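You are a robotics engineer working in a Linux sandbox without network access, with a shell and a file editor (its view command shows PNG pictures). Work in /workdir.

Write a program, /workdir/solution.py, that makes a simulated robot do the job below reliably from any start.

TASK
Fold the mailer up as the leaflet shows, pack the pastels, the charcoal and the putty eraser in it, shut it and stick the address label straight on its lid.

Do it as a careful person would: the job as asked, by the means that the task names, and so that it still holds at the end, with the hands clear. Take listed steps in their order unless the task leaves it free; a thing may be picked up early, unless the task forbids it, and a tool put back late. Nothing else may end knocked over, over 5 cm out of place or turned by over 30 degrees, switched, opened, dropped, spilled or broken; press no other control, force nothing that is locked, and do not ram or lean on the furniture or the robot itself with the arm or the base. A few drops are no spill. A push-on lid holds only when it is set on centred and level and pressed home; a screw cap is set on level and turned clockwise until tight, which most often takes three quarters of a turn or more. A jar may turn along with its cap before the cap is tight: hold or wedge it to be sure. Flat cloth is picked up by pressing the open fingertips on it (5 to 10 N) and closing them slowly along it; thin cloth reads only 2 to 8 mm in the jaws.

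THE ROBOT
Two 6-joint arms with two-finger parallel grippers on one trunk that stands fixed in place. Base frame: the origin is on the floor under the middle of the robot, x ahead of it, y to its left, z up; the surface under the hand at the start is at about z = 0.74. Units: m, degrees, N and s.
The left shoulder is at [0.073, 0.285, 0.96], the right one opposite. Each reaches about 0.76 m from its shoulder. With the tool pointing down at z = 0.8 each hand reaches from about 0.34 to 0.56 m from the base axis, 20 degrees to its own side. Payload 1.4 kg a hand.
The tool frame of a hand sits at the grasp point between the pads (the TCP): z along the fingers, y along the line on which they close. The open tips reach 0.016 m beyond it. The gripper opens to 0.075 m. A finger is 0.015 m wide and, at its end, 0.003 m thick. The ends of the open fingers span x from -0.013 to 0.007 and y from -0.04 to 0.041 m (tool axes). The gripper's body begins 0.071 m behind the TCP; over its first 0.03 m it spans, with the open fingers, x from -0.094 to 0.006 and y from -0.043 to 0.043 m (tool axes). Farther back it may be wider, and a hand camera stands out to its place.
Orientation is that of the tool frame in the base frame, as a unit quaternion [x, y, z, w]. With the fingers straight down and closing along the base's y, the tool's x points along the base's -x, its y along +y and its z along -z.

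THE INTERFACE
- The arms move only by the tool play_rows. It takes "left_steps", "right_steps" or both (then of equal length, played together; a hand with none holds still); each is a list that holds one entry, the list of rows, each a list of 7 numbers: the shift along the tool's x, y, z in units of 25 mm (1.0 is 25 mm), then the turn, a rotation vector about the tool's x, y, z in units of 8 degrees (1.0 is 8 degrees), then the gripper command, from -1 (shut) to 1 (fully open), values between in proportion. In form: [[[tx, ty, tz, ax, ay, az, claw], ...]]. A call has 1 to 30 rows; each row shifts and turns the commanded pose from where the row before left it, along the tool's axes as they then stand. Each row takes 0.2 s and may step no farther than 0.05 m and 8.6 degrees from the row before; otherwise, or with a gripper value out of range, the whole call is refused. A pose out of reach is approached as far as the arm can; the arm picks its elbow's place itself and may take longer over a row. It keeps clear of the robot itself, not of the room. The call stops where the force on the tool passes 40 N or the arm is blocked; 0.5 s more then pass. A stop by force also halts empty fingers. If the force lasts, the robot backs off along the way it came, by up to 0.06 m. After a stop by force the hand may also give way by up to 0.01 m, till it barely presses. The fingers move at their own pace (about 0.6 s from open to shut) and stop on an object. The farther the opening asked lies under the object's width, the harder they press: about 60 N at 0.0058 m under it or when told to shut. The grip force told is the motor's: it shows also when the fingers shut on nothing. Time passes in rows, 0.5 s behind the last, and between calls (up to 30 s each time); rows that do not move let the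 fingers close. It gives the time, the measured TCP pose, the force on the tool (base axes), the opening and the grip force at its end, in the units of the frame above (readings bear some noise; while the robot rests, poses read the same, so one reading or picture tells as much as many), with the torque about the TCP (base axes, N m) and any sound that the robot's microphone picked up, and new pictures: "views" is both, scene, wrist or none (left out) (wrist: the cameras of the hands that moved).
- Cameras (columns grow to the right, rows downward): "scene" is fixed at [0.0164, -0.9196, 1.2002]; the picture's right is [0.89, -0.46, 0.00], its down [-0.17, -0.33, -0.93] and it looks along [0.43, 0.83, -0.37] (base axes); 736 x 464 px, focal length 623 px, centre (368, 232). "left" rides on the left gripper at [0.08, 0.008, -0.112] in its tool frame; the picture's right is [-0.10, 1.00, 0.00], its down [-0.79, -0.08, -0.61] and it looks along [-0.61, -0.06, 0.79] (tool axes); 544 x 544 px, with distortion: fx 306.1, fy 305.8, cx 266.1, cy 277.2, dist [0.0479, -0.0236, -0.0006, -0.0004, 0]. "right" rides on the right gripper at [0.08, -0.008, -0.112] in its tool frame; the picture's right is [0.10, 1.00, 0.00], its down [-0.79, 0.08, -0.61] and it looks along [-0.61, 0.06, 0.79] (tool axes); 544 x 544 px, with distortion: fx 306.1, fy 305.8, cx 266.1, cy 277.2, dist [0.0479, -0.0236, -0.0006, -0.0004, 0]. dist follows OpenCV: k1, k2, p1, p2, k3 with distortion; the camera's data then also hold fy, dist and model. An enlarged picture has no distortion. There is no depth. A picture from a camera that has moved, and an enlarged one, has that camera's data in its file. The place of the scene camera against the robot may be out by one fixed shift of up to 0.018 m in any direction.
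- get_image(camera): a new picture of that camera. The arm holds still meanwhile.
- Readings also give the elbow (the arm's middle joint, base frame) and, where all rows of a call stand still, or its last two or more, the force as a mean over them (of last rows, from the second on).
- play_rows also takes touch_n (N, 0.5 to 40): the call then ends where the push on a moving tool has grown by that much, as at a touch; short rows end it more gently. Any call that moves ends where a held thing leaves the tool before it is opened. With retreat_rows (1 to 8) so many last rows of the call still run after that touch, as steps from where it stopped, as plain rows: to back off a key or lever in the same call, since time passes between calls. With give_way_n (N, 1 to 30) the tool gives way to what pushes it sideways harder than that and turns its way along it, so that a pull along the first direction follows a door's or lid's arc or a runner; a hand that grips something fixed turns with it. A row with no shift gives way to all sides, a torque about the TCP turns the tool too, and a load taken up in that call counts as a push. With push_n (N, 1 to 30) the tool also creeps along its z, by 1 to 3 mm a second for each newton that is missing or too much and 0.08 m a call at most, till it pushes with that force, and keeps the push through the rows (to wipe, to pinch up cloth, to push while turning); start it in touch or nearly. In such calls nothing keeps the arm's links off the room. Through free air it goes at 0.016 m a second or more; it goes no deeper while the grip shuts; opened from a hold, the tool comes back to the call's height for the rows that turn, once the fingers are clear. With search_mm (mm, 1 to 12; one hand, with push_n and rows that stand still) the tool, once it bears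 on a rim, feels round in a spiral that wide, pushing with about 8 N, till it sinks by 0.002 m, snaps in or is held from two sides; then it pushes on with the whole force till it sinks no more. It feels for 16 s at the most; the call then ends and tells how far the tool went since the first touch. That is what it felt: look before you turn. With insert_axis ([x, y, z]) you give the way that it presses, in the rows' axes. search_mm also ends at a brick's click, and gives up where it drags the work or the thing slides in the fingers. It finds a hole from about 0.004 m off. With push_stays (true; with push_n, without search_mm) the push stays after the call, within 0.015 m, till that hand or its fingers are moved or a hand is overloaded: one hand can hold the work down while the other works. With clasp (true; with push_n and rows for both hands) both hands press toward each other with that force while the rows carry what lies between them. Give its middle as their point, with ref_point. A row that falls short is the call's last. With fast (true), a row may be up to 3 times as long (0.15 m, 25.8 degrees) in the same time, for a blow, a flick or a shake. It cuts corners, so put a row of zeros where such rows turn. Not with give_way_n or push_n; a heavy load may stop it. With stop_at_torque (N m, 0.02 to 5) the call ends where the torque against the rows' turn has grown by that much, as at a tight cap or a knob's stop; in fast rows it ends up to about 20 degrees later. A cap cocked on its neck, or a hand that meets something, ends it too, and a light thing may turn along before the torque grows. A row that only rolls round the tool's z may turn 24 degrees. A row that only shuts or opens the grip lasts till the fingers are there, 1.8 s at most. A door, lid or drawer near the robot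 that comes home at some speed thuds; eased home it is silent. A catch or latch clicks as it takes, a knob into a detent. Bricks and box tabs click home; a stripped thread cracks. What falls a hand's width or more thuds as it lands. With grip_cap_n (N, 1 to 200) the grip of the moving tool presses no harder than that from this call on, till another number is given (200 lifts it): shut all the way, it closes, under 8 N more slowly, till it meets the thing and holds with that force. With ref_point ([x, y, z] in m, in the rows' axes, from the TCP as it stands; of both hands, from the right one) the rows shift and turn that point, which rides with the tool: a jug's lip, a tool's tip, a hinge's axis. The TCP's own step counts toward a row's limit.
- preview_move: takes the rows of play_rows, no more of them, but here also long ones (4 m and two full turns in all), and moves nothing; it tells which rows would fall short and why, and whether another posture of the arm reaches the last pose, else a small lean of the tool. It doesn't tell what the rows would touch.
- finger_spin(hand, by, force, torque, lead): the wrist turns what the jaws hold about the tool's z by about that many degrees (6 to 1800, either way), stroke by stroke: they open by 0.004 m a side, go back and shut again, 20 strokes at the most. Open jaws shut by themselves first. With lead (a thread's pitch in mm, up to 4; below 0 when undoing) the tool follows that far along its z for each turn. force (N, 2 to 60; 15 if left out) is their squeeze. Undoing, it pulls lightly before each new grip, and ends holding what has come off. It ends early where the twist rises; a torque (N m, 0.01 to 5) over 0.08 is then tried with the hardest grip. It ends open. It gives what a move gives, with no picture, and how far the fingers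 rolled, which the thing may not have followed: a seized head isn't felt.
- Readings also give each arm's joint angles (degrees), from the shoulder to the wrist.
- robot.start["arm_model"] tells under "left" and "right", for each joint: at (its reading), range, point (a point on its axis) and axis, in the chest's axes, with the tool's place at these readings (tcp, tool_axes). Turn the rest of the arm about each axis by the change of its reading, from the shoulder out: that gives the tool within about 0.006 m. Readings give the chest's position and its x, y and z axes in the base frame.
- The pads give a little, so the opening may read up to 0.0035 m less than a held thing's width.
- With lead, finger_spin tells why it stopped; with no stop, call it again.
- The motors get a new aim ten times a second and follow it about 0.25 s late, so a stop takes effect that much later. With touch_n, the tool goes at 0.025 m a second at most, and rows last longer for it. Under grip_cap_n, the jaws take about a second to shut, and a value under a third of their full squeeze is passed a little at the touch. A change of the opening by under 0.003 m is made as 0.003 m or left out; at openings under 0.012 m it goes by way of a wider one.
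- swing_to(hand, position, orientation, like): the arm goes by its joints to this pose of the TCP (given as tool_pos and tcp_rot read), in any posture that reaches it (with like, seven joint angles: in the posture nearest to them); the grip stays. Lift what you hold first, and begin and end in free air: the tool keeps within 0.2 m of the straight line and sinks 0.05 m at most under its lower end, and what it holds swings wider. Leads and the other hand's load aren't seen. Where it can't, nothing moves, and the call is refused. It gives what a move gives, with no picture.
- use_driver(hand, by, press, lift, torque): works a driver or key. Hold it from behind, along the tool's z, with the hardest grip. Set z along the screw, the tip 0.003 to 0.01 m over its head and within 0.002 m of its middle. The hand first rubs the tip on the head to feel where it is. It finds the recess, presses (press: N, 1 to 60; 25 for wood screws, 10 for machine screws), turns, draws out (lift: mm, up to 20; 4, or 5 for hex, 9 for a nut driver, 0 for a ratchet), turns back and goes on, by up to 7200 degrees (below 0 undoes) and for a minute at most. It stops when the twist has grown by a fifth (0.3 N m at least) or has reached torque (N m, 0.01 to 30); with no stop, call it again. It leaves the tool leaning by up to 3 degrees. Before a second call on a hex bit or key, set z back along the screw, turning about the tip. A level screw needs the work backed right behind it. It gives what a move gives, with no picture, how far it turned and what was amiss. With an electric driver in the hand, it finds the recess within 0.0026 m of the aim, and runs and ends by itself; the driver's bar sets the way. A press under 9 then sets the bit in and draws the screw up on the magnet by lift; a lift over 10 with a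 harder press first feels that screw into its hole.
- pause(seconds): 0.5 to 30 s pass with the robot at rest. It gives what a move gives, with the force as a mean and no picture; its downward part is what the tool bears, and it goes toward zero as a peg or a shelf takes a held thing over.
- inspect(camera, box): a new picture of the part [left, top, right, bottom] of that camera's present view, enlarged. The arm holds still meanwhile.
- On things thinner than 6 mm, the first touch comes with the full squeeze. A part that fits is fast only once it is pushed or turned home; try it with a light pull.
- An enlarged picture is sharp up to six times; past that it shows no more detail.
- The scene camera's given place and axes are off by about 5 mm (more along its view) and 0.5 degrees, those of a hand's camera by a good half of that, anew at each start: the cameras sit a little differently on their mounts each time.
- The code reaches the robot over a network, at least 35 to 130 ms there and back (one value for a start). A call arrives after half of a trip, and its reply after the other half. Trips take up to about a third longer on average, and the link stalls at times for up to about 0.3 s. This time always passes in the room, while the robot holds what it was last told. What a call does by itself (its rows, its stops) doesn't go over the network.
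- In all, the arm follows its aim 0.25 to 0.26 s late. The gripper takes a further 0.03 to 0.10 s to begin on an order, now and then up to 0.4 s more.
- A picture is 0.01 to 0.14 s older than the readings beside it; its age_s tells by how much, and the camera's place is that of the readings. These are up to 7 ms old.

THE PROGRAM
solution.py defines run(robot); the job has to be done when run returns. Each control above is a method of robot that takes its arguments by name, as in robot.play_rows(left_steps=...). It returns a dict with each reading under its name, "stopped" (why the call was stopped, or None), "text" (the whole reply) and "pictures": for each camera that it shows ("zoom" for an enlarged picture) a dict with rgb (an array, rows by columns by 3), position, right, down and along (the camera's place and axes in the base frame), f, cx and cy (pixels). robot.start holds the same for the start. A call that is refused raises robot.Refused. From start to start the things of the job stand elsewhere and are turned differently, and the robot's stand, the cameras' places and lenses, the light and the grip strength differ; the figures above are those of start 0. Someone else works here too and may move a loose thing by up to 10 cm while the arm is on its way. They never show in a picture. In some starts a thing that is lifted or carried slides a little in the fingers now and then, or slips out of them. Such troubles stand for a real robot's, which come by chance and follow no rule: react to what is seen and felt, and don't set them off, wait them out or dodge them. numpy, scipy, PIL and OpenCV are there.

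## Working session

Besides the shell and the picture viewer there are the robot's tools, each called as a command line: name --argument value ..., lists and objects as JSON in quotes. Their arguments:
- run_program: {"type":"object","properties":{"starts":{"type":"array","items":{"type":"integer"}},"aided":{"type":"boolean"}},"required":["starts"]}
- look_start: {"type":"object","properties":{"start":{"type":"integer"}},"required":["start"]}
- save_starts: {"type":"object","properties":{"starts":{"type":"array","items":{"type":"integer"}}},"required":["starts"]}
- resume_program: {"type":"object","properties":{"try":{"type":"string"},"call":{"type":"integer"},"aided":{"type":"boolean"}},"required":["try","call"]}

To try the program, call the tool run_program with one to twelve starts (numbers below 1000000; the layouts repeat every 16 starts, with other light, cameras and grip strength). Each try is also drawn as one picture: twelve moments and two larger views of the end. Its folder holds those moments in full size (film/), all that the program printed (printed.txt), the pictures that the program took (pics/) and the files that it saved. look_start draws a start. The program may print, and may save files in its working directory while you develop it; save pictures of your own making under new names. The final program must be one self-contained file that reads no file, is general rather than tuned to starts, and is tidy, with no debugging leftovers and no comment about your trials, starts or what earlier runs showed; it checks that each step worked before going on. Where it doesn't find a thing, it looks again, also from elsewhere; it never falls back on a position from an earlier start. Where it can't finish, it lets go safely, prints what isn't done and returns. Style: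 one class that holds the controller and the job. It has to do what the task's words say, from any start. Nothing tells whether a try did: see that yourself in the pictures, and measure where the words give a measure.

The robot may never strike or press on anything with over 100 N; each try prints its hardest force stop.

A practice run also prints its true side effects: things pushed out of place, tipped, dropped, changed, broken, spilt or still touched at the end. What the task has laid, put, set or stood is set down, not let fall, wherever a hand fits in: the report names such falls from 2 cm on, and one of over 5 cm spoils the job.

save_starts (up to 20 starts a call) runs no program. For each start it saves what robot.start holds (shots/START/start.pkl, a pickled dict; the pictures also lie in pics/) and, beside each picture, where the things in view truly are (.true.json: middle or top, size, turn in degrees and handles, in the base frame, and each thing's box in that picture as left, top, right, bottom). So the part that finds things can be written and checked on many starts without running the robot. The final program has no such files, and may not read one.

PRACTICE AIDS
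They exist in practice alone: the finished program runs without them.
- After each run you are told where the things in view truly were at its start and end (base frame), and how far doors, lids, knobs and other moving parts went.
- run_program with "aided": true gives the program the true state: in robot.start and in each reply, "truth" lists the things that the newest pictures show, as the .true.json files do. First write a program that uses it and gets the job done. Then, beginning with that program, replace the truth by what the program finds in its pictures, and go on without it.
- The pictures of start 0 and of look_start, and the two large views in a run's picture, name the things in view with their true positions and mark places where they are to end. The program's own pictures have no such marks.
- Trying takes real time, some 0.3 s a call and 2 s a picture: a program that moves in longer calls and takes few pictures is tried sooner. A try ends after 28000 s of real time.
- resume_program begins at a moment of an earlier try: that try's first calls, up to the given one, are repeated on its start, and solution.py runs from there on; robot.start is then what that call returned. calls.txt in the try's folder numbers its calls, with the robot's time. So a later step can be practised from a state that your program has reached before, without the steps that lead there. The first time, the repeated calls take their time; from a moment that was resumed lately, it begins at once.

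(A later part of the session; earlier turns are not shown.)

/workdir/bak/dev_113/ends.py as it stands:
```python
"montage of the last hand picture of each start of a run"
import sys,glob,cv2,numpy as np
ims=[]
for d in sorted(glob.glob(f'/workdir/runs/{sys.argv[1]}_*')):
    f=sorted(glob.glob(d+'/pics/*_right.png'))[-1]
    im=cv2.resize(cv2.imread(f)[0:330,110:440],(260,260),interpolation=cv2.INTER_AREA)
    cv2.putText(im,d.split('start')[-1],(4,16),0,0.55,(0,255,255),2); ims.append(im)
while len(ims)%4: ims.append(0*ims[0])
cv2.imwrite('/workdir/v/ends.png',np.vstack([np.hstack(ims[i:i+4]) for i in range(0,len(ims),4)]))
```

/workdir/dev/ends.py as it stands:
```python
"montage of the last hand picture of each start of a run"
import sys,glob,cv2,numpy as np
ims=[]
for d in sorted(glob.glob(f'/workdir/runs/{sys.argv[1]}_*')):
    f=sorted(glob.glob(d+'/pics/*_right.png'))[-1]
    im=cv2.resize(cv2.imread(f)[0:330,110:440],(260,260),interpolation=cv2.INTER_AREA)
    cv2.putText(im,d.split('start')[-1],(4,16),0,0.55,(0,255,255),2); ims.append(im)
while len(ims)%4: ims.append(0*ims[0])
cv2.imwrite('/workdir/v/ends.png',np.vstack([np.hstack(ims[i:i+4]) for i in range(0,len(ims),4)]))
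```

```bash
cd /workdir && ls dev bak && wc -l dev/*.py
```

```text
bak:
dev_062
dev_065
dev_066
dev_073
dev_078
dev_085
dev_093
dev_095
dev_100
dev_104
dev_113
final_104.py

dev:
art.py
body.pkl
bodym.pkl
cal1.pkl
cal1.py
cal2.py
cal3.py
cal4.py
caldes.py
ctl.py
dbg.py
dry.py
e.py
e_label.py
ed.py
ends.py
f1.py
fin.py
final.py
fold.py
geo.py
geo1.py
geo2.npy
geo2.py
hv.py
items.py
lay.py
lib0.py
lid.py
lid_old.py
mont.py
o1.py
o2.py
p5.py
pic.py
poses.npy
prints.py
prys.py
r10.py
r11.py
r12.py
r13.py
r14.py
r15.py
r2.py
r3.py
r4.py
r5.py
r6.py
r7.py
r8.py
r9.py
roll.npy
roll1.py
seestat.py
sides.py
sim.py
t1.py
t10.py
t11.py
t12.py
t13.py
t14.py
t2.py
t3.py
t4.py
t5.py
t6.py
t7.py
t8.py
t9.py
track.py
tuck.py
vis0.py
vm.py
vs.py
vt.py
w1.py
   118 dev/art.py
    17 dev/cal1.py
    30 dev/cal2.py
    24 dev/cal3.py
    45 dev/cal4.py
    41 dev/caldes.py
   349 dev/ctl.py
   132 dev/dbg.py
    72 dev/dry.py
     2 dev/e.py
    12 dev/e_label.py
     6 dev/ed.py
     9 dev/ends.py
    28 dev/f1.py
   309 dev/fin.py
    44 dev/final.py
   556 dev/fold.py
   450 dev/geo.py
    30 dev/geo1.py
    49 dev/geo2.py
    19 dev/hv.py
     5 dev/items.py
    29 dev/lay.py
    71 dev/lib0.py
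   154 dev/lid.py
   126 dev/lid_old.py
    13 dev/mont.py
    19 dev/o1.py
     7 dev/o2.py
    23 dev/p5.py
     8 dev/pic.py
    87 dev/prints.py
    11 dev/prys.py
    12 dev/r10.py
    20 dev/r11.py
    20 dev/r12.py
    18 dev/r13.py
    14 dev/r14.py
     8 dev/r15.py
    36 dev/r2.py
     7 dev/r3.py
    41 dev/r4.py
    23 dev/r5.py
    10 dev/r6.py
     8 dev/r7.py
     7 dev/r8.py
    20 dev/r9.py
    20 dev/roll1.py
    12 dev/seestat.py
    18 dev/sides.py
    82 dev/sim.py
    22 dev/t1.py
    16 dev/t10.py
    28 dev/t11.py
    29 dev/t12.py
    30 dev/t13.py
    23 dev/t14.py
     9 dev/t2.py
    23 dev/t3.py
     5 dev/t4.py
    17 dev/t5.py
    23 dev/t6.py
     6 dev/t7.py
    12 dev/t8.py
    11 dev/t9.py
    14 dev/track.py
    16 dev/tuck.py
   127 dev/vis0.py
     6 dev/vm.py
     7 dev/vs.py
    20 dev/vt.py
    14 dev/w1.py
  3729 total
```

```bash
cd /workdir && grep -n "" runs/113_start124/log.txt | sed -n '1,5p'; grep -n -i "halted\|fell short\|trouble" runs/113_start124/log.txt | head -40
```

```text
1:===== 0 find the mailer call 0 t 0.0 13:05:42
2:4 l0.99
3:6 l1.00
4:8 l0.91
5:10 l0.94
132:311 TROUBLE an arm is halted time and again ['side:1542', 'side_wall:1506', 'raise_side:1464', 'glide:865', 'move:830', 'move:830', 'move:830', 'move:828', 'require:707']
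135:313 TROUBLE an arm fell short of its aim ['let_go:1963', 'stand_back:1950', 'withdraw:1170', 'move:830', 'move:827', 'after_halt:845', 'require:707']
137:314 TROUBLE an arm fell short of its aim ['let_go:1963', 'stand_back:1950', 'withdraw:1170', 'move:827', 'after_halt:845', 'require:707']
142:318 TROUBLE an arm is halted time and again ['side_view:940', 'glide:865', 'move:830', 'move:830', 'move:830', 'move:828', 'require:707']
144:319 TROUBLE an arm fell short of its aim ['look_again:1974', 'park:887', 'glide:865', 'move:827', 'after_halt:845', 'require:707']
147:322 TROUBLE an arm fell short of its aim ['side:1528', 'clamp:1264', 'settle:900', 'move:827', 'after_halt:845', 'require:707']
149:323 TROUBLE an arm fell short of its aim ['let_go:1963', 'stand_back:1950', 'withdraw:1170', 'move:827', 'after_halt:845', 'require:707']
151:324 TROUBLE an arm fell short of its aim ['let_go:1963', 'stand_back:1950', 'withdraw:1170', 'move:827', 'after_halt:845', 'require:707']
154:326 TROUBLE an arm fell short of its aim ['side_view:940', 'glide:865', 'move:830', 'move:827', 'after_halt:845', 'require:707']
```

```bash
cd /workdir && sed -n '118,165p' runs/113_start124/log.txt | cut -c1-420; cat dev/ctl.py
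```

```text
287 let go r p 134.8,13.7,87.7 d 2,-3,-2 F -3,2,-2 g0 M(0.317,0.079,0.742,-93.0,t0) bearR=87
290 SEE r 0.86/235 mv 1.0,-0.3,-0.3 err 5,-9,-0 front=86(90) bearR=87
292 clamped l p -56.2,-76.0,37.8 d -5,-5,-1 F -0,3,6 g2 M(0.36,0.074,0.742,-90.0,t1) 
296 SEE r 0.93/133 mv -3.8,-18.7,0.2 err 3,-8,0 front=86(90)
299 touch r p 248.2,-8.8,-0.6 d -2,1,-2 F -0,0,2 g74 M(0.36,0.074,0.742,-90.0,t0) 
300 down r p 252.1,-15.2,-6.0 d 28,-19,-4 F -1,-2,26 g74 
302 pinned r p 180.4,-16.5,-5.9 d 28,-20,-13 F -1,-2,27 g70 
303 lifted r p 177.9,-16.4,-3.3 d 21,-19,-11 F 1,-2,26 g69 innerR=7
304 pried r p 175.6,-12.7,-1.8 d -25,-13,-24 F 1,4,24 g64 M(0.36,0.074,0.741,-90.0,t0) innerR=40
305 held r p 202.2,-7.3,21.2 d -23,-13,-27 F 0,5,24 g64 M(0.36,0.074,0.742,-90.0,t0) 
   # 308 play_rows  right hand out of reach, approached as far as the arm can: row 1 (row 1: the arm would meet the other arm; short by 0.007 m and 4.0 degrees)
   # 309 play_rows  right hand out of reach, approached as far as the arm can: row 1 (row 1: the arm would meet the other arm; short by 0.009 m and 5.0 degrees)
   # 310 play_rows  right hand out of reach, approached as far as the arm can: row 1 (row 1: the arm would meet the other arm; short by 0.01 m and 4.0 degrees)
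   # 311 play_rows  right hand out of reach, approached as far as the arm can: row 1 (row 1: the arm would meet the other arm; short by 0.009 m and 4.0 degrees)
311 TROUBLE an arm is halted time and again ['side:1542', 'side_wall:1506', 'raise_side:1464', 'glide:865', 'move:830', 'move:830', 'move:830', 'move:828', 'require:707']
   # 312 play_rows  right hand out of reach, approached as far as the arm can: row 1 (row 1: the arm would meet the other arm; short by 0.01 m and 5.0 degrees)
   # 313 play_rows  right hand out of reach, approached as far as the arm can: row 1 (row 1: the arm would meet the other arm; short by 0.011 m and 6.0 degrees)
313 TROUBLE an arm fell short of its aim ['let_go:1963', 'stand_back:1950', 'withdraw:1170', 'move:830', 'move:827', 'after_halt:845', 'require:707']
   # 314 play_rows  right hand out of reach, approached as far as the arm can: row 1 (row 1: the arm would meet the other arm; short by 0.012 m and 6.0 degrees)
314 TROUBLE an arm fell short of its aim ['let_go:1963', 'stand_back:1950', 'withdraw:1170', 'move:827', 'after_halt:845', 'require:707']
   # 315 play_rows  right hand out of reach, approached as far as the arm can: row 1 (row 1: the arm would meet the other arm; short by 0.009 m and 4.0 degrees)
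   # 316 play_rows  right hand out of reach, approached as far as the arm can: row 1 (row 1: the arm would meet the other arm; short by 0.01 m and 4.0 degrees)
   # 317 play_rows  right hand out of reach, approached as far as the arm can: row 1 (row 1: the arm would meet the other arm; short by 0.009 m and 5.0 degrees)
   # 318 play_rows  right hand out of reach, approached as far as the arm can: row 1 (row 1: the arm would meet the other arm; short by 0.01 m and 5.0 degrees)
318 TROUBLE an arm is halted time and again ['side_view:940', 'glide:865', 'move:830', 'move:830', 'move:830', 'move:828', 'require:707']
   # 319 play_rows  right hand out of reach, approached as far as the arm can: row 1 (row 1: the arm would meet the other arm; short by 0.026 m and 3.0 degrees)
319 TROUBLE an arm fell short of its aim ['look_again:1974', 'park:887', 'glide:865', 'move:827', 'after_halt:845', 'require:707']
   # 320 play_rows  left hand out of reach, approached as far as the arm can: row 2 (row 2: the arm would meet the other arm; short by 0.004 m and 1.0 degrees)
   # 322 play_rows  left hand out of reach, approached as far as the arm can: row 1 (row 1: the arm would meet the other arm; short by 0.013 m and 0.0 degrees)
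322 TROUBLE an arm fell short of its aim ['side:1528', 'clamp:1264', 'settle:900', 'move:827', 'after_halt:845', 'require:707']
   # 323 play_rows  right hand out of reach, approached as far as the arm can: row 1 (row 1: the arm would meet the other arm; short by 0.017 m and 6.0 degrees)
323 TROUBLE an arm fell short of its aim ['let_go:1963', 'stand_back:1950', 'withdraw:1170', 'move:827', 'after_halt:845', 'require:707']
   # 324 play_rows  right hand out of reach, approached as far as the arm can: row 1 (row 1: the arm would meet the other arm; short by 0.018 m and 6.0 degrees)
324 TROUBLE an arm fell short of its aim ['let_go:1963', 'stand_back:1950', 'withdraw:1170', 'move:827', 'after_halt:845', 'require:707']
   # 325 play_rows  right hand out of reach, approached as far as the arm can: row 1 (row 1: the arm would meet the other arm; short by 0.007 m and 3.0 degrees)
   # 326 play_rows  right hand out of reach, approached as far as the arm can: row 1 (row 1: the arm would meet the other arm; short by 0.013 m and 5.0 degrees)
326 TROUBLE an arm fell short of its aim ['side_view:940', 'glide:865', 'move:830', 'move:827', 'after_halt:845', 'require:707']
331 clamped l p -58.5,-67.3,36.1 d -2,-13,2 F 4,-1,21 g2 M(0.329,0.077,0.742,-92.0,t0) back=89
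333 SEE r 0.80/295 mv -6.3,-9.2,1.4 err 4,-8,-1 front=86(91)
337 clamped l p -55.8,-66.6,36.2 d -6,-14,0 F 4,-2,22 g2 M(0.368,0.073,0.742,-89.0,t0) front=91
340 SEE r 0.94/167 mv -1.9,-9.2,1.6 err 4,-8,1 front=86(91) innerR=21
343 behind r p 215.1,-8.4,6.6 d -2,0,-2 F 0,0,3 g72 M(0.369,0.073,0.742,-89.0,t0) innerR=20
345 raised r p 191.4,-10.3,87.3 d -3,2,3 F -1,-0,1 g50 M(0.369,0.074,0.742,-88.0,t0) innerR=22 outerR=34 topR=1
347 inserted r p 152.6,-24.2,41.0 d -1,2,-2 F 0,1,1 g36 
349 pinched r p 154.6,-24.1,37.1 d -2,4,-0 F 7,-2,5 g2 M(0.37,0.075,0.741,-89.0,t0) innerR=3 outerR=30 topR=24
350 creased r p 140.5,-20.0,143.7 d -1,-2,1 F -3,3,0 g51 M(0.37,0.075,0.742,-89.0,t0) innerR=14 topR=45
352 forked r p 81.2,-5.8,20.2 d 2,-2,-4 F 4,-2,3 g31 bearR=90 fearR=90 innerR=58 outerR=90 topR=99
353 squeezed r p 91.6,-6.9,18.8 d 3,-1,-4 F 1,-2,6 g8 M(0.37,0.075,0.741,-89.0,t0) innerR=108 topR=73


# ---------------------------------------------------------------- the job

PARKED = np.array([-8, 4, 101, 73, 90, -8.0])
SURVEY = np.array([(0, 21, 103, 67, 51, -8), (27, -18, 144, -1, 81, 26), (72, 7, 120, 52, 134, -43),
                   (57, 53, 52, 76, 104, -74), (63, 38, 62, 78, 130, 66)], float)
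# Where the mailer is sought, from where it should be: shifts (mm) and a turn.
GUESSES = [(0, 0, 0), (0, -10, -4), (0, -10, 4), (0, 12, 0), (70, 0, 0), (-70, 0, 0), (0, 70, 0), (0, -70, 0),
           (0, 25, 25), (0, 25, -25), (60, 60, 0), (-60, 60, 0), (60, -60, 0), (-60, -60, 0)]
POINT = np.array([0, 0, TIP])
UP = np.array([0, 0, 1.0])
# The ways of the fingertips that work on a side: their place across the mailer and above the table (mm), the hand's
# lean, the opening (mm), the push across and up (N), and the angles of the outer wall, the wall's top and the inner wall.
RAISING = np.array([
    (215, 7, 2, 72, 0, 0, 0, 0, 15), (207, 8, 4, 72, -2.5, 0, 0, 0, 16), (203, 25, 13, 64, -3, 1, 0, 3, 22),
    (195, 44, 25, 54, -3, 1, 2, 7, 31), (181, 59, 32, 46, -2.5, 1, 8, 10, 35), (163, 79, 30, 44, -2, 1, 20, 10, 37),
    (136, 100, 20, 44, -2.5, 1, 40, 10, 36), (105, 112, 10, 44, -2.5, 1, 61, 8, 32), (82, 115, 5, 44, -2.5, 0, 76, 7, 29),
    (135, 105, 20, 50, 0, 0, 53, 1, 19), (188, 90, 34, 50, 0, 0, 33, 0, 22)], float)
CREASING = np.array([
    (152, 39, 35, 36, 0, 0, 33, 0, 22), (152, 39, 35, 0, 0, 0, 34, 15, 5), (157, 31, 14, 0, 2, -3, 31, 43, 2),
    (161, 22, -7, 0, 2, -4, 18, 77, 2), (163, 12, -28, 0, 1.5, -4, 6, 96, 16), (145, 48, -10, 0, 0, 0, 42, 57, 1),
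    (145, 48, -10, 30, 0, 0, 31, 50, 18), (138, 95, -10, 40, 0, 0, 31, 50, 18), (140, 145, 0, 50, 0, 0, 31, 50, 18)], float)
ROLLING = np.array([
    (200, 120, 30, 60, 0, 0, 31, 50, 18), (195, 78, 30, 60, 0, 0, 31, 50, 18), (140, 64, 30, 60, -2, 0, 51, 73, 24),
    (105, 70, 28, 54, -3, -1, 73, 72, 23), (86, 62, 25, 44, -3, -3, 82, 77, 26), (84, 48, 16, 38, -3, -4, 88, 92, 33),
    (85, 33, 6, 34, -2, -3, 90, 95, 48), (87, 16, 0, 32, -1, 0, 90, 92, 66)], float)
WING_CORNER = np.array([141, 243, 0]) * MM
OVER_SIDE = rx(20) @ down(-90)
SIDE_HOME = {"fear": 89.6, "bear": 89.6, "outer": 89.6, "top": 86, "inner": 93}
LID_GRIP = {h: grip_on("lid", (s * 76, 184), (-s * 0.77, -0.64), (s, 0)) for h, s in SIDE.items()}
CORNER = np.array([-7.5 * MM, 0, TIP])
# The way of the fingertips that lay the label down: their place along the lid and above it (mm).
LAYING = [(4.5, 77), (-6, 66), (-15, 54), (-22, 40), (-25, 27), (-27, 16)]
# The pitch and twist with which a hand can take the label, the best first; the later ones keep farther from the body.
LABEL_GRIPS = [(46, 0), (43, 0), (40, 0), (40, -5), (38, -8), (36, -12), (34, -18)]
PLATFORM_FRONT = 0.15
BOARD, FEEDER = TABLE + 8 * MM, TABLE + 75 * MM
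GOODS_PLACES = [(0.4, -0.35), (0.26, -0.37), (0.5, -0.34), (0.33, -0.46), (0.44, -0.48), (0.3, -0.24), (0.42, -0.22)]
LABEL_PLACES = [(0.39, 0.38), (0.3, 0.36), (0.47, 0.4), (0.36, 0.5), (0.36, 0.25)]
# For each of the goods: how far from its middle it is gripped (mm), with what force (N), and where in the mailer
# its left end is set down (mm).
PACKING = {"charcoal": (10, 10, (-63, 8)), "pastels": (18, 10, (-73, -13)), "putty eraser": (0, 6, (33, -13))}


class Unfinished(Exception):
    """A step has not had its effect."""


def require(condition, trouble):
    if not condition:
        raise Unfinished(trouble)


class Job:
    """The controller of both arms, what is known of the mailer, and the steps of the job."""

    def __init__(self, robot):
        self.robot = robot
        self.reply = robot.start
        chest = np.array(robot.start["chest position"])
        self.chain = {h: make_chain(robot.start["arm_model"][h], chest) for h in HANDS}
        self.errors = {h: ERROR_MEAN.copy() for h in HANDS}
        self.mount = dict(MOUNTS)
        self.heading = {h: np.zeros(6) for h in HANDS}
        self.opening = {h: 75 for h in HANDS}
        self.command, self.aimed, self.goal = {}, {}, {}
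        self.resync()
        self.adrift = set()
        self.mailer = self.home = self.label = self.carrier = self.clamping = self.pin = self.set_down = None
        self.angles = dict.fromkeys(list(PANELS)[1:], 0.0)
        self.locked = set()
        self.holding = {}
        self.clicks = 0

    # ------------------------------------------------------------ readings

    def joints(self, h):
        return np.array(self.reply[h + "_joint angles"])[JOINTS]

    def read_pose(self, h):
        return pose(self.reply[h + "_tool_pos"], Rotation.from_quat(self.reply[h + "_tcp_rot"]).as_matrix())

    def gap(self, h):
        return self.reply[h + "_finger_gap"]

    def force(self, h):
        return np.array(self.reply[h + "_wrist_force"])

    def hand(self, h):
        """Where the hand truly is."""
        q, chain = self.joints(h), self.chain[h]
        return self.read_pose(h) @ inv(forward(chain, q)[0]) @ self.posed(h, q - PLAY * self.heading[h])

    def posed(self, h, q):
        return true_forward(self.chain[h], self.errors[h], q)

    def tip(self, h, local=POINT):
        """A point of the hand in the mailer's frame, in millimetres."""
        return apply(inv(self.mailer) @ self.hand(h), local) / MM

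    def take(self, reply):
        before = {h: self.joints(h) for h in HANDS}
        self.reply = reply
        self.clicks += reply["text"].count("click")
        for h in HANDS:
            moved = self.joints(h) - before[h]
            self.heading[h] = np.clip(self.heading[h] + moved / 0.15 * (np.abs(moved) > 0.15), -1, 1)
        if self.carrier:
            h, grip = self.carrier
            T = self.hand(h) @ grip
            self.mailer = flat_pose(T[0, 3], T[1, 3], yaw_of(T))

    def attach(self, h):
        """From now on the mailer is taken to move with this hand."""
        self.carrier = h, inv(self.hand(h)) @ self.mailer

    def aim_at(self, h, q):
        self.command[h], self.aimed[h], self.goal[h] = forward(self.chain[h], q)[0], q, self.posed(h, q)

    def resync(self):
        for h in HANDS:
            self.command[h], self.aimed[h], self.goal[h] = self.read_pose(h), self.joints(h), self.hand(h)

    # ------------------------------------------------------------ motion

    def at(self, point, R, local=POINT):
        """The hand's pose with its point `local` on `point` (mm) and turned by R, both in the mailer's frame."""
        return self.mailer @ hand_at(np.array(point, float) * MM, R, local)

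    def posture(self, h, goal):
        q, margin = any_inverse(self.chain[h], self.errors[h], goal)
        if margin < 0.5:
            raise Unfinished(f"the {h} hand can't reach {np.round(goal[:3, 3], 3)}: {np.round(q)}")
        return q

    def pressing(self, h, point, R, force, local=POINT, moment=(0, 0, 0)):
        """As `at`, but so far beyond that the soft joints push there with `force` and twist with `moment`."""
        q = self.posture(h, self.at(point, R, local))
        T, points, axes = forward(self.chain[h], q)
        M = self.mailer[:3, :3]
        torque = np.cross(axes, apply(T, local) - points) @ M @ force + axes @ M @ moment
        return self.posed(h, q + np.degrees(torque / STIFFNESS))

    def move(self, paths, speed=0.15, rest=0, jaws=None, halts=3, **options):
        """Takes each hand through its poses, in step with the other; `jaws` is the opening (mm), or one for each pose."""
        paths = {h: [p] if isinstance(p, np.ndarray) else list(p) for h, p in paths.items()}
        legs = max(map(len, paths.values()))
        paths = {h: [self.goal[h]] + p + p[-1:] * (legs - len(p)) for h, p in paths.items()}
        goals, marks = {h: [] for h in paths}, []
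        for i in range(legs):
            steps = [untwist(inv(p[i]) @ p[i + 1]) for p in paths.values()]
            n = max(max(np.linalg.norm(s[:3]) / (0.2 * speed), np.degrees(np.linalg.norm(s[3:])) / 7.5) for s in steps)
            n = max(1, int(np.ceil(n - 1e-6)))
            marks.append(n + (marks[-1] if marks else -1))
            for h, p in paths.items():
                goals[h] += [blend(p[i], p[i + 1], k / n) for k in range(1, n)] + [p[i + 1]]
        goals = {h: g + g[-1:] * rest for h, g in goals.items()}
        openings = {h: np.interp(range(len(g)), marks, np.broadcast_to(self.opening[h] if jaws is None else jaws, legs))
                    for h, g in goals.items()}
        postures = {h: self.plan(h, g) for h, g in goals.items()}
        count = marks[-1] + 1 + rest
        for i in range(0, count, 30):
            rows = {h + "_steps": [self.rows(h, q[i:i + 30], openings[h][i:i + 30])] for h, q in postures.items()}
            self.take(self.robot.play_rows(**rows, **options))
            halt = re.search(r"(?:stopped in|the arm can:) rows? (\d+)", self.reply["text"])
            done = i + int(halt[1]) if halt else min(i + 30, count)
            for h in goals:
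                self.aim_at(h, postures[h][done - 1])
                self.opening[h] = openings[h][done - 1]
            if halt or self.reply["stopped"]:
                self.after_halt(goals)
                require(halts, "an arm is halted time and again")
                if done < count:
                    self.move({h: g[done:] for h, g in goals.items()}, speed, halts=halts - 1,
                              jaws=None if jaws is None else openings[h][done:], **options)
                return

    def after_halt(self, moving):
        """Readies the hands to take up a move that has ended early, unless an arm has met something."""
        stopped, idle = self.reply["stopped"], {h: self.goal[h] for h in HANDS if h not in moving}
        self.adrift.update(HANDS if stopped else moving)
        if stopped:
            self.resync()
            require("left the tool" in stopped, stopped)
            if idle:
                self.move(idle, speed=0.05, halts=1)
        else:
            short = re.search(r"short by ([\d.]+) m and ([\d.]+) deg", self.reply["text"])
            require(short and float(short[1]) < 0.012 and float(short[2]) < 6, "an arm fell short of its aim")

    def plan(self, h, goals):
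        postures = [self.aimed[h]]
        for goal in goals:
            q, margin = inverse(self.chain[h], self.errors[h], goal, postures[-1])
            require(margin > 0.3, f"the {h} hand can't reach {np.round(goal[:3, 3], 3)}")
            postures.append(q)
        return postures[1:]

    def rows(self, h, postures, openings):
        poses = [self.command[h]] + [forward(self.chain[h], q)[0] for q in postures]
        steps = [untwist(inv(a) @ b) for a, b in zip(poses, poses[1:])]
        return [np.r_[step[:3] / 0.025, np.degrees(step[3:]) / 8, np.clip(opening / 37.5 - 1, -1, 1)].tolist()
                for step, opening in zip(steps, openings)]

    def glide(self, goals, **options):
        """Takes each hand by its joints to a pose or a posture."""
        ends = {h: g if g.ndim == 1 else self.posture(h, g) for h, g in goals.items()}
        n = max(int(np.abs(q - self.aimed[h]).max() / 4.5) + 1 for h, q in ends.items())
        return self.move({h: [self.posed(h, k) for k in np.linspace(self.aimed[h], q, n + 1)[1:]]
                          for h, q in ends.items()}, speed=0.24, **options)

    def can_reach(self, h, first, *others):
        """Whether the hand can glide to the first pose and go on through the others."""
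        ends, margins = zip(*(any_inverse(self.chain[h], self.errors[h], goal) for goal in (first, *others)))
        if min(margins) < 4:
            return False
        postures = [*np.linspace(self.aimed[h], ends[0], 9)[1:], *ends[1:]]
        rows = self.rows(h, postures, [self.opening[h]] * len(postures))
        return "short" not in self.robot.preview_move(**{h + "_steps": [rows]})["text"]

    def jaws(self, h, opening, **options):
        self.move({h: self.goal[h]}, jaws=opening, **options)

    def rise(self, *hands, height=0.94):
        self.move({h: shifted(self.goal[h], (0, 0, max(0.0, height - self.goal[h][2, 3]))) for h in hands})

    def park(self, *hands):
        """Takes the hands out of the way, where one that has been halted gets an exact aim again."""
        away = {h: PARKED for h in hands if np.abs(self.aimed[h] - PARKED).max() > 1}
        if away:
            self.glide(away)
        for h in sorted(self.adrift.intersection(hands)):
            T = self.command[h]
            self.take(self.robot.swing_to(hand=h, position=T[:3, 3].tolist(), like=self.reply[h + "_joint angles"],
                                          orientation=Rotation.from_matrix(T[:3, :3]).as_quat().tolist()))
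            self.adrift.remove(h)

    def settle(self, h, goal, within=1.0 * MM, tries=3, local=POINT):
        """Shifts the command until the fingertips rest at `goal`."""
        for _ in range(tries):
            miss = apply(goal, local) - apply(self.hand(h), local)
            if np.linalg.norm(miss) < within:
                break
            self.move({h: shifted(self.goal[h], miss)}, rest=1)

    # ------------------------------------------------------------ seeing

    def look(self, h):
        view = make_view(self.robot.get_image(camera=h)["pictures"][h])
        view.hand, view.gap, view.q = h, self.gap(h), self.joints(h) - PLAY * self.heading[h]
        view.slip = view.T @ inv(MOUNTS[h]) @ inv(forward(self.chain[h], self.joints(h))[0])
        view.T = view.slip @ self.posed(h, view.q) @ self.mount[h]
        hide(view, [apply(inv(self.mount[h]), hull) for hull in hand_hulls(view.gap)], 6)
        g = OTHER[h]
        joints = forward(self.chain[g], self.joints(g))[1]
        links = [(self.hand(g), hull) for hull in hand_hulls(self.gap(g)) + WRIST_HULLS]
        links += [(np.eye(4), np.vstack([joints[i] + BALL, joints[i + 1] + BALL])) for i in (2, 3)]
        hide(view, [apply(inv(view.T) @ T, hull) for T, hull in links], 8)
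        return view

    def facing(self, eye, target, frame=None):
        """The hand's pose that shows `target` from `eye` (mm) in the part of the picture that the fingers leave free."""
        R = aim(np.subtract(target, eye), -UP) @ ry(15)
        return (self.mailer if frame is None else frame) @ hand_at(np.multiply(eye, MM), R, MOUNTS["left"][:3, 3] * (1, 0, 1))

    def locate(self, h, **doubt):
        """Learns the mailer's place and shape from the hand's camera; the named creases may stand anywhere in a range."""
        view, best = self.look(h), None
        loose = [name for name, angle in self.angles.items() if abs(angle) > 3 and name not in self.locked]
        for x, y, yaw in GUESSES:
            far = np.hypot(x, y) > 20
            if best and (far or best.share > 0.75):
                break
            fit = fit_mailer(view, self.mailer @ flat_pose(x * MM, y * MM, yaw, 0), self.angles, doubt, loose)
            if fit and fit.share > (best.share if best else 0.6 if far else 0.45):
                best = fit
        self.seen(view, best, doubt)
        require(best, "the mailer isn't seen where it was")
        self.mailer, self.angles = best.mailer, best.angles
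        if self.carrier:
            self.attach(self.carrier[0])

    def side_view(self, h, **doubt):
        self.glide({h: self.facing((SIDE[h] * 260, -110, 270), (SIDE[h] * 90, 0, 35))}, rest=2)
        self.locate(h, **doubt)

    def sight(self, h, name, near, least=0.68, **search):
        """The pose of a thing's top, if the hand's camera shows it in the plane of `near`."""
        top, score = find_print(self.look(h), name, near, **search)
        self.sighted(name, top, score)
        return top if score > least else None

    def search(self, h, name, places, level, **search):
        """Looks down at one place after another, and gives the pose of a thing's top as soon as it shows."""
        for x, y in places:
            near = flat_pose(x, y, -90, level)
            eye = 0, min((0.26 - x) * 700, -15), (1.05 - level) / MM
            self.glide({h: self.facing(eye, (0, 0, 0), near)}, jaws=75, rest=2)
            top = self.sight(h, name, near, **search)
            if top is not None:
                return top
        return None

    def survey(self):
        """Looks at the flat blank from many postures to learn where it and the hands truly are."""
        views = []
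        self.rise(*HANDS)
        self.park(*HANDS)
        for h in HANDS:
            for i, q in enumerate(SURVEY):
                self.glide({h: q}, jaws=0 if i == 3 else 75, rest=2)
                view = self.look(h)
                view.blank, view.information, share = fit_blank(view, find_blank(view)[0])
                self.say(h[0] + '%.2f' % share)
                if share > 0.7:
                    views.append(view)
            self.park(h)
            require(sum(view.hand == h for view in views) > 2, f"the {h} hand's camera doesn't show the blank")
        misfit = self.calibrate(views)
        self.say('misfit', np.round(misfit, 1))
        require(misfit.max() < 12, "the pictures of the blank don't agree")

    def calibrate(self, views):
        """Fits the arms' errors and the blank's place to the pictures of the flat blank."""
        n = len(ERROR_MEAN)
        for h in HANDS:
            self.mount[h] = fit_mount(h, [v for v in views if v.hand == h])
        noise = np.diag(np.array([0.4 * MM] * 3 + [0.002] * 3) ** 2)
        roots = [np.linalg.inv(np.linalg.cholesky(9 * np.linalg.inv(v.information) + noise)) for v in views]

        def residual(x):
            parts = []
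            for v, root in zip(views, roots):
                errors = x[:n] if v.hand == "left" else x[n:2 * n]
                camera = v.slip @ true_forward(self.chain[v.hand], errors, v.q) @ self.mount[v.hand]
                parts.append(root @ untwist(inv(camera) @ flat_pose(*x[-3:]) @ inv(v.blank)))
            return np.concatenate(parts)

        seen = views[-1].T @ views[-1].blank
        place = [seen[0, 3], seen[1, 3], yaw_of(seen)]
        x = prior = np.r_[ERROR_MEAN, ERROR_MEAN, place]
        spread = np.r_[ERROR_SPREAD, ERROR_SPREAD, 0.1, 0.1, 20]
        for scale in (200, 20, 4):
            x, _, r = solve(residual, x, prior, spread, scale, sigma=1, rounds=2)
        self.errors, self.mailer = {"left": x[:n], "right": x[n:2 * n]}, flat_pose(*x[-3:])
        for h in HANDS:
            self.goal[h] = self.posed(h, self.aimed[h])
        return np.abs(r).reshape(-1, 6).max(1)
```

```bash
cd /workdir && python3 dev/ends.py 113 && ls runs/113_start126 | head -20 && ls runs/113_start126/film
```

```text
calls.txt
ck_0.pkl
ck_1.pkl
ck_10.pkl
ck_11.pkl
ck_12.pkl
ck_13.pkl
ck_14.pkl
ck_15.pkl
ck_16.pkl
ck_17.pkl
ck_2.pkl
ck_3.pkl
ck_4.pkl
ck_5.pkl
ck_6.pkl
ck_7.pkl
ck_8.pkl
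ck_9.pkl
ck_c109.pkl
00_0s.png
01_49s.png
02_93s.png
03_142s.png
04_216s.png
05_328s.png
06_424s.png
07_593s.png
08_834s.png
09_1033s.png
10_1234s.png
11_1390s.png
```

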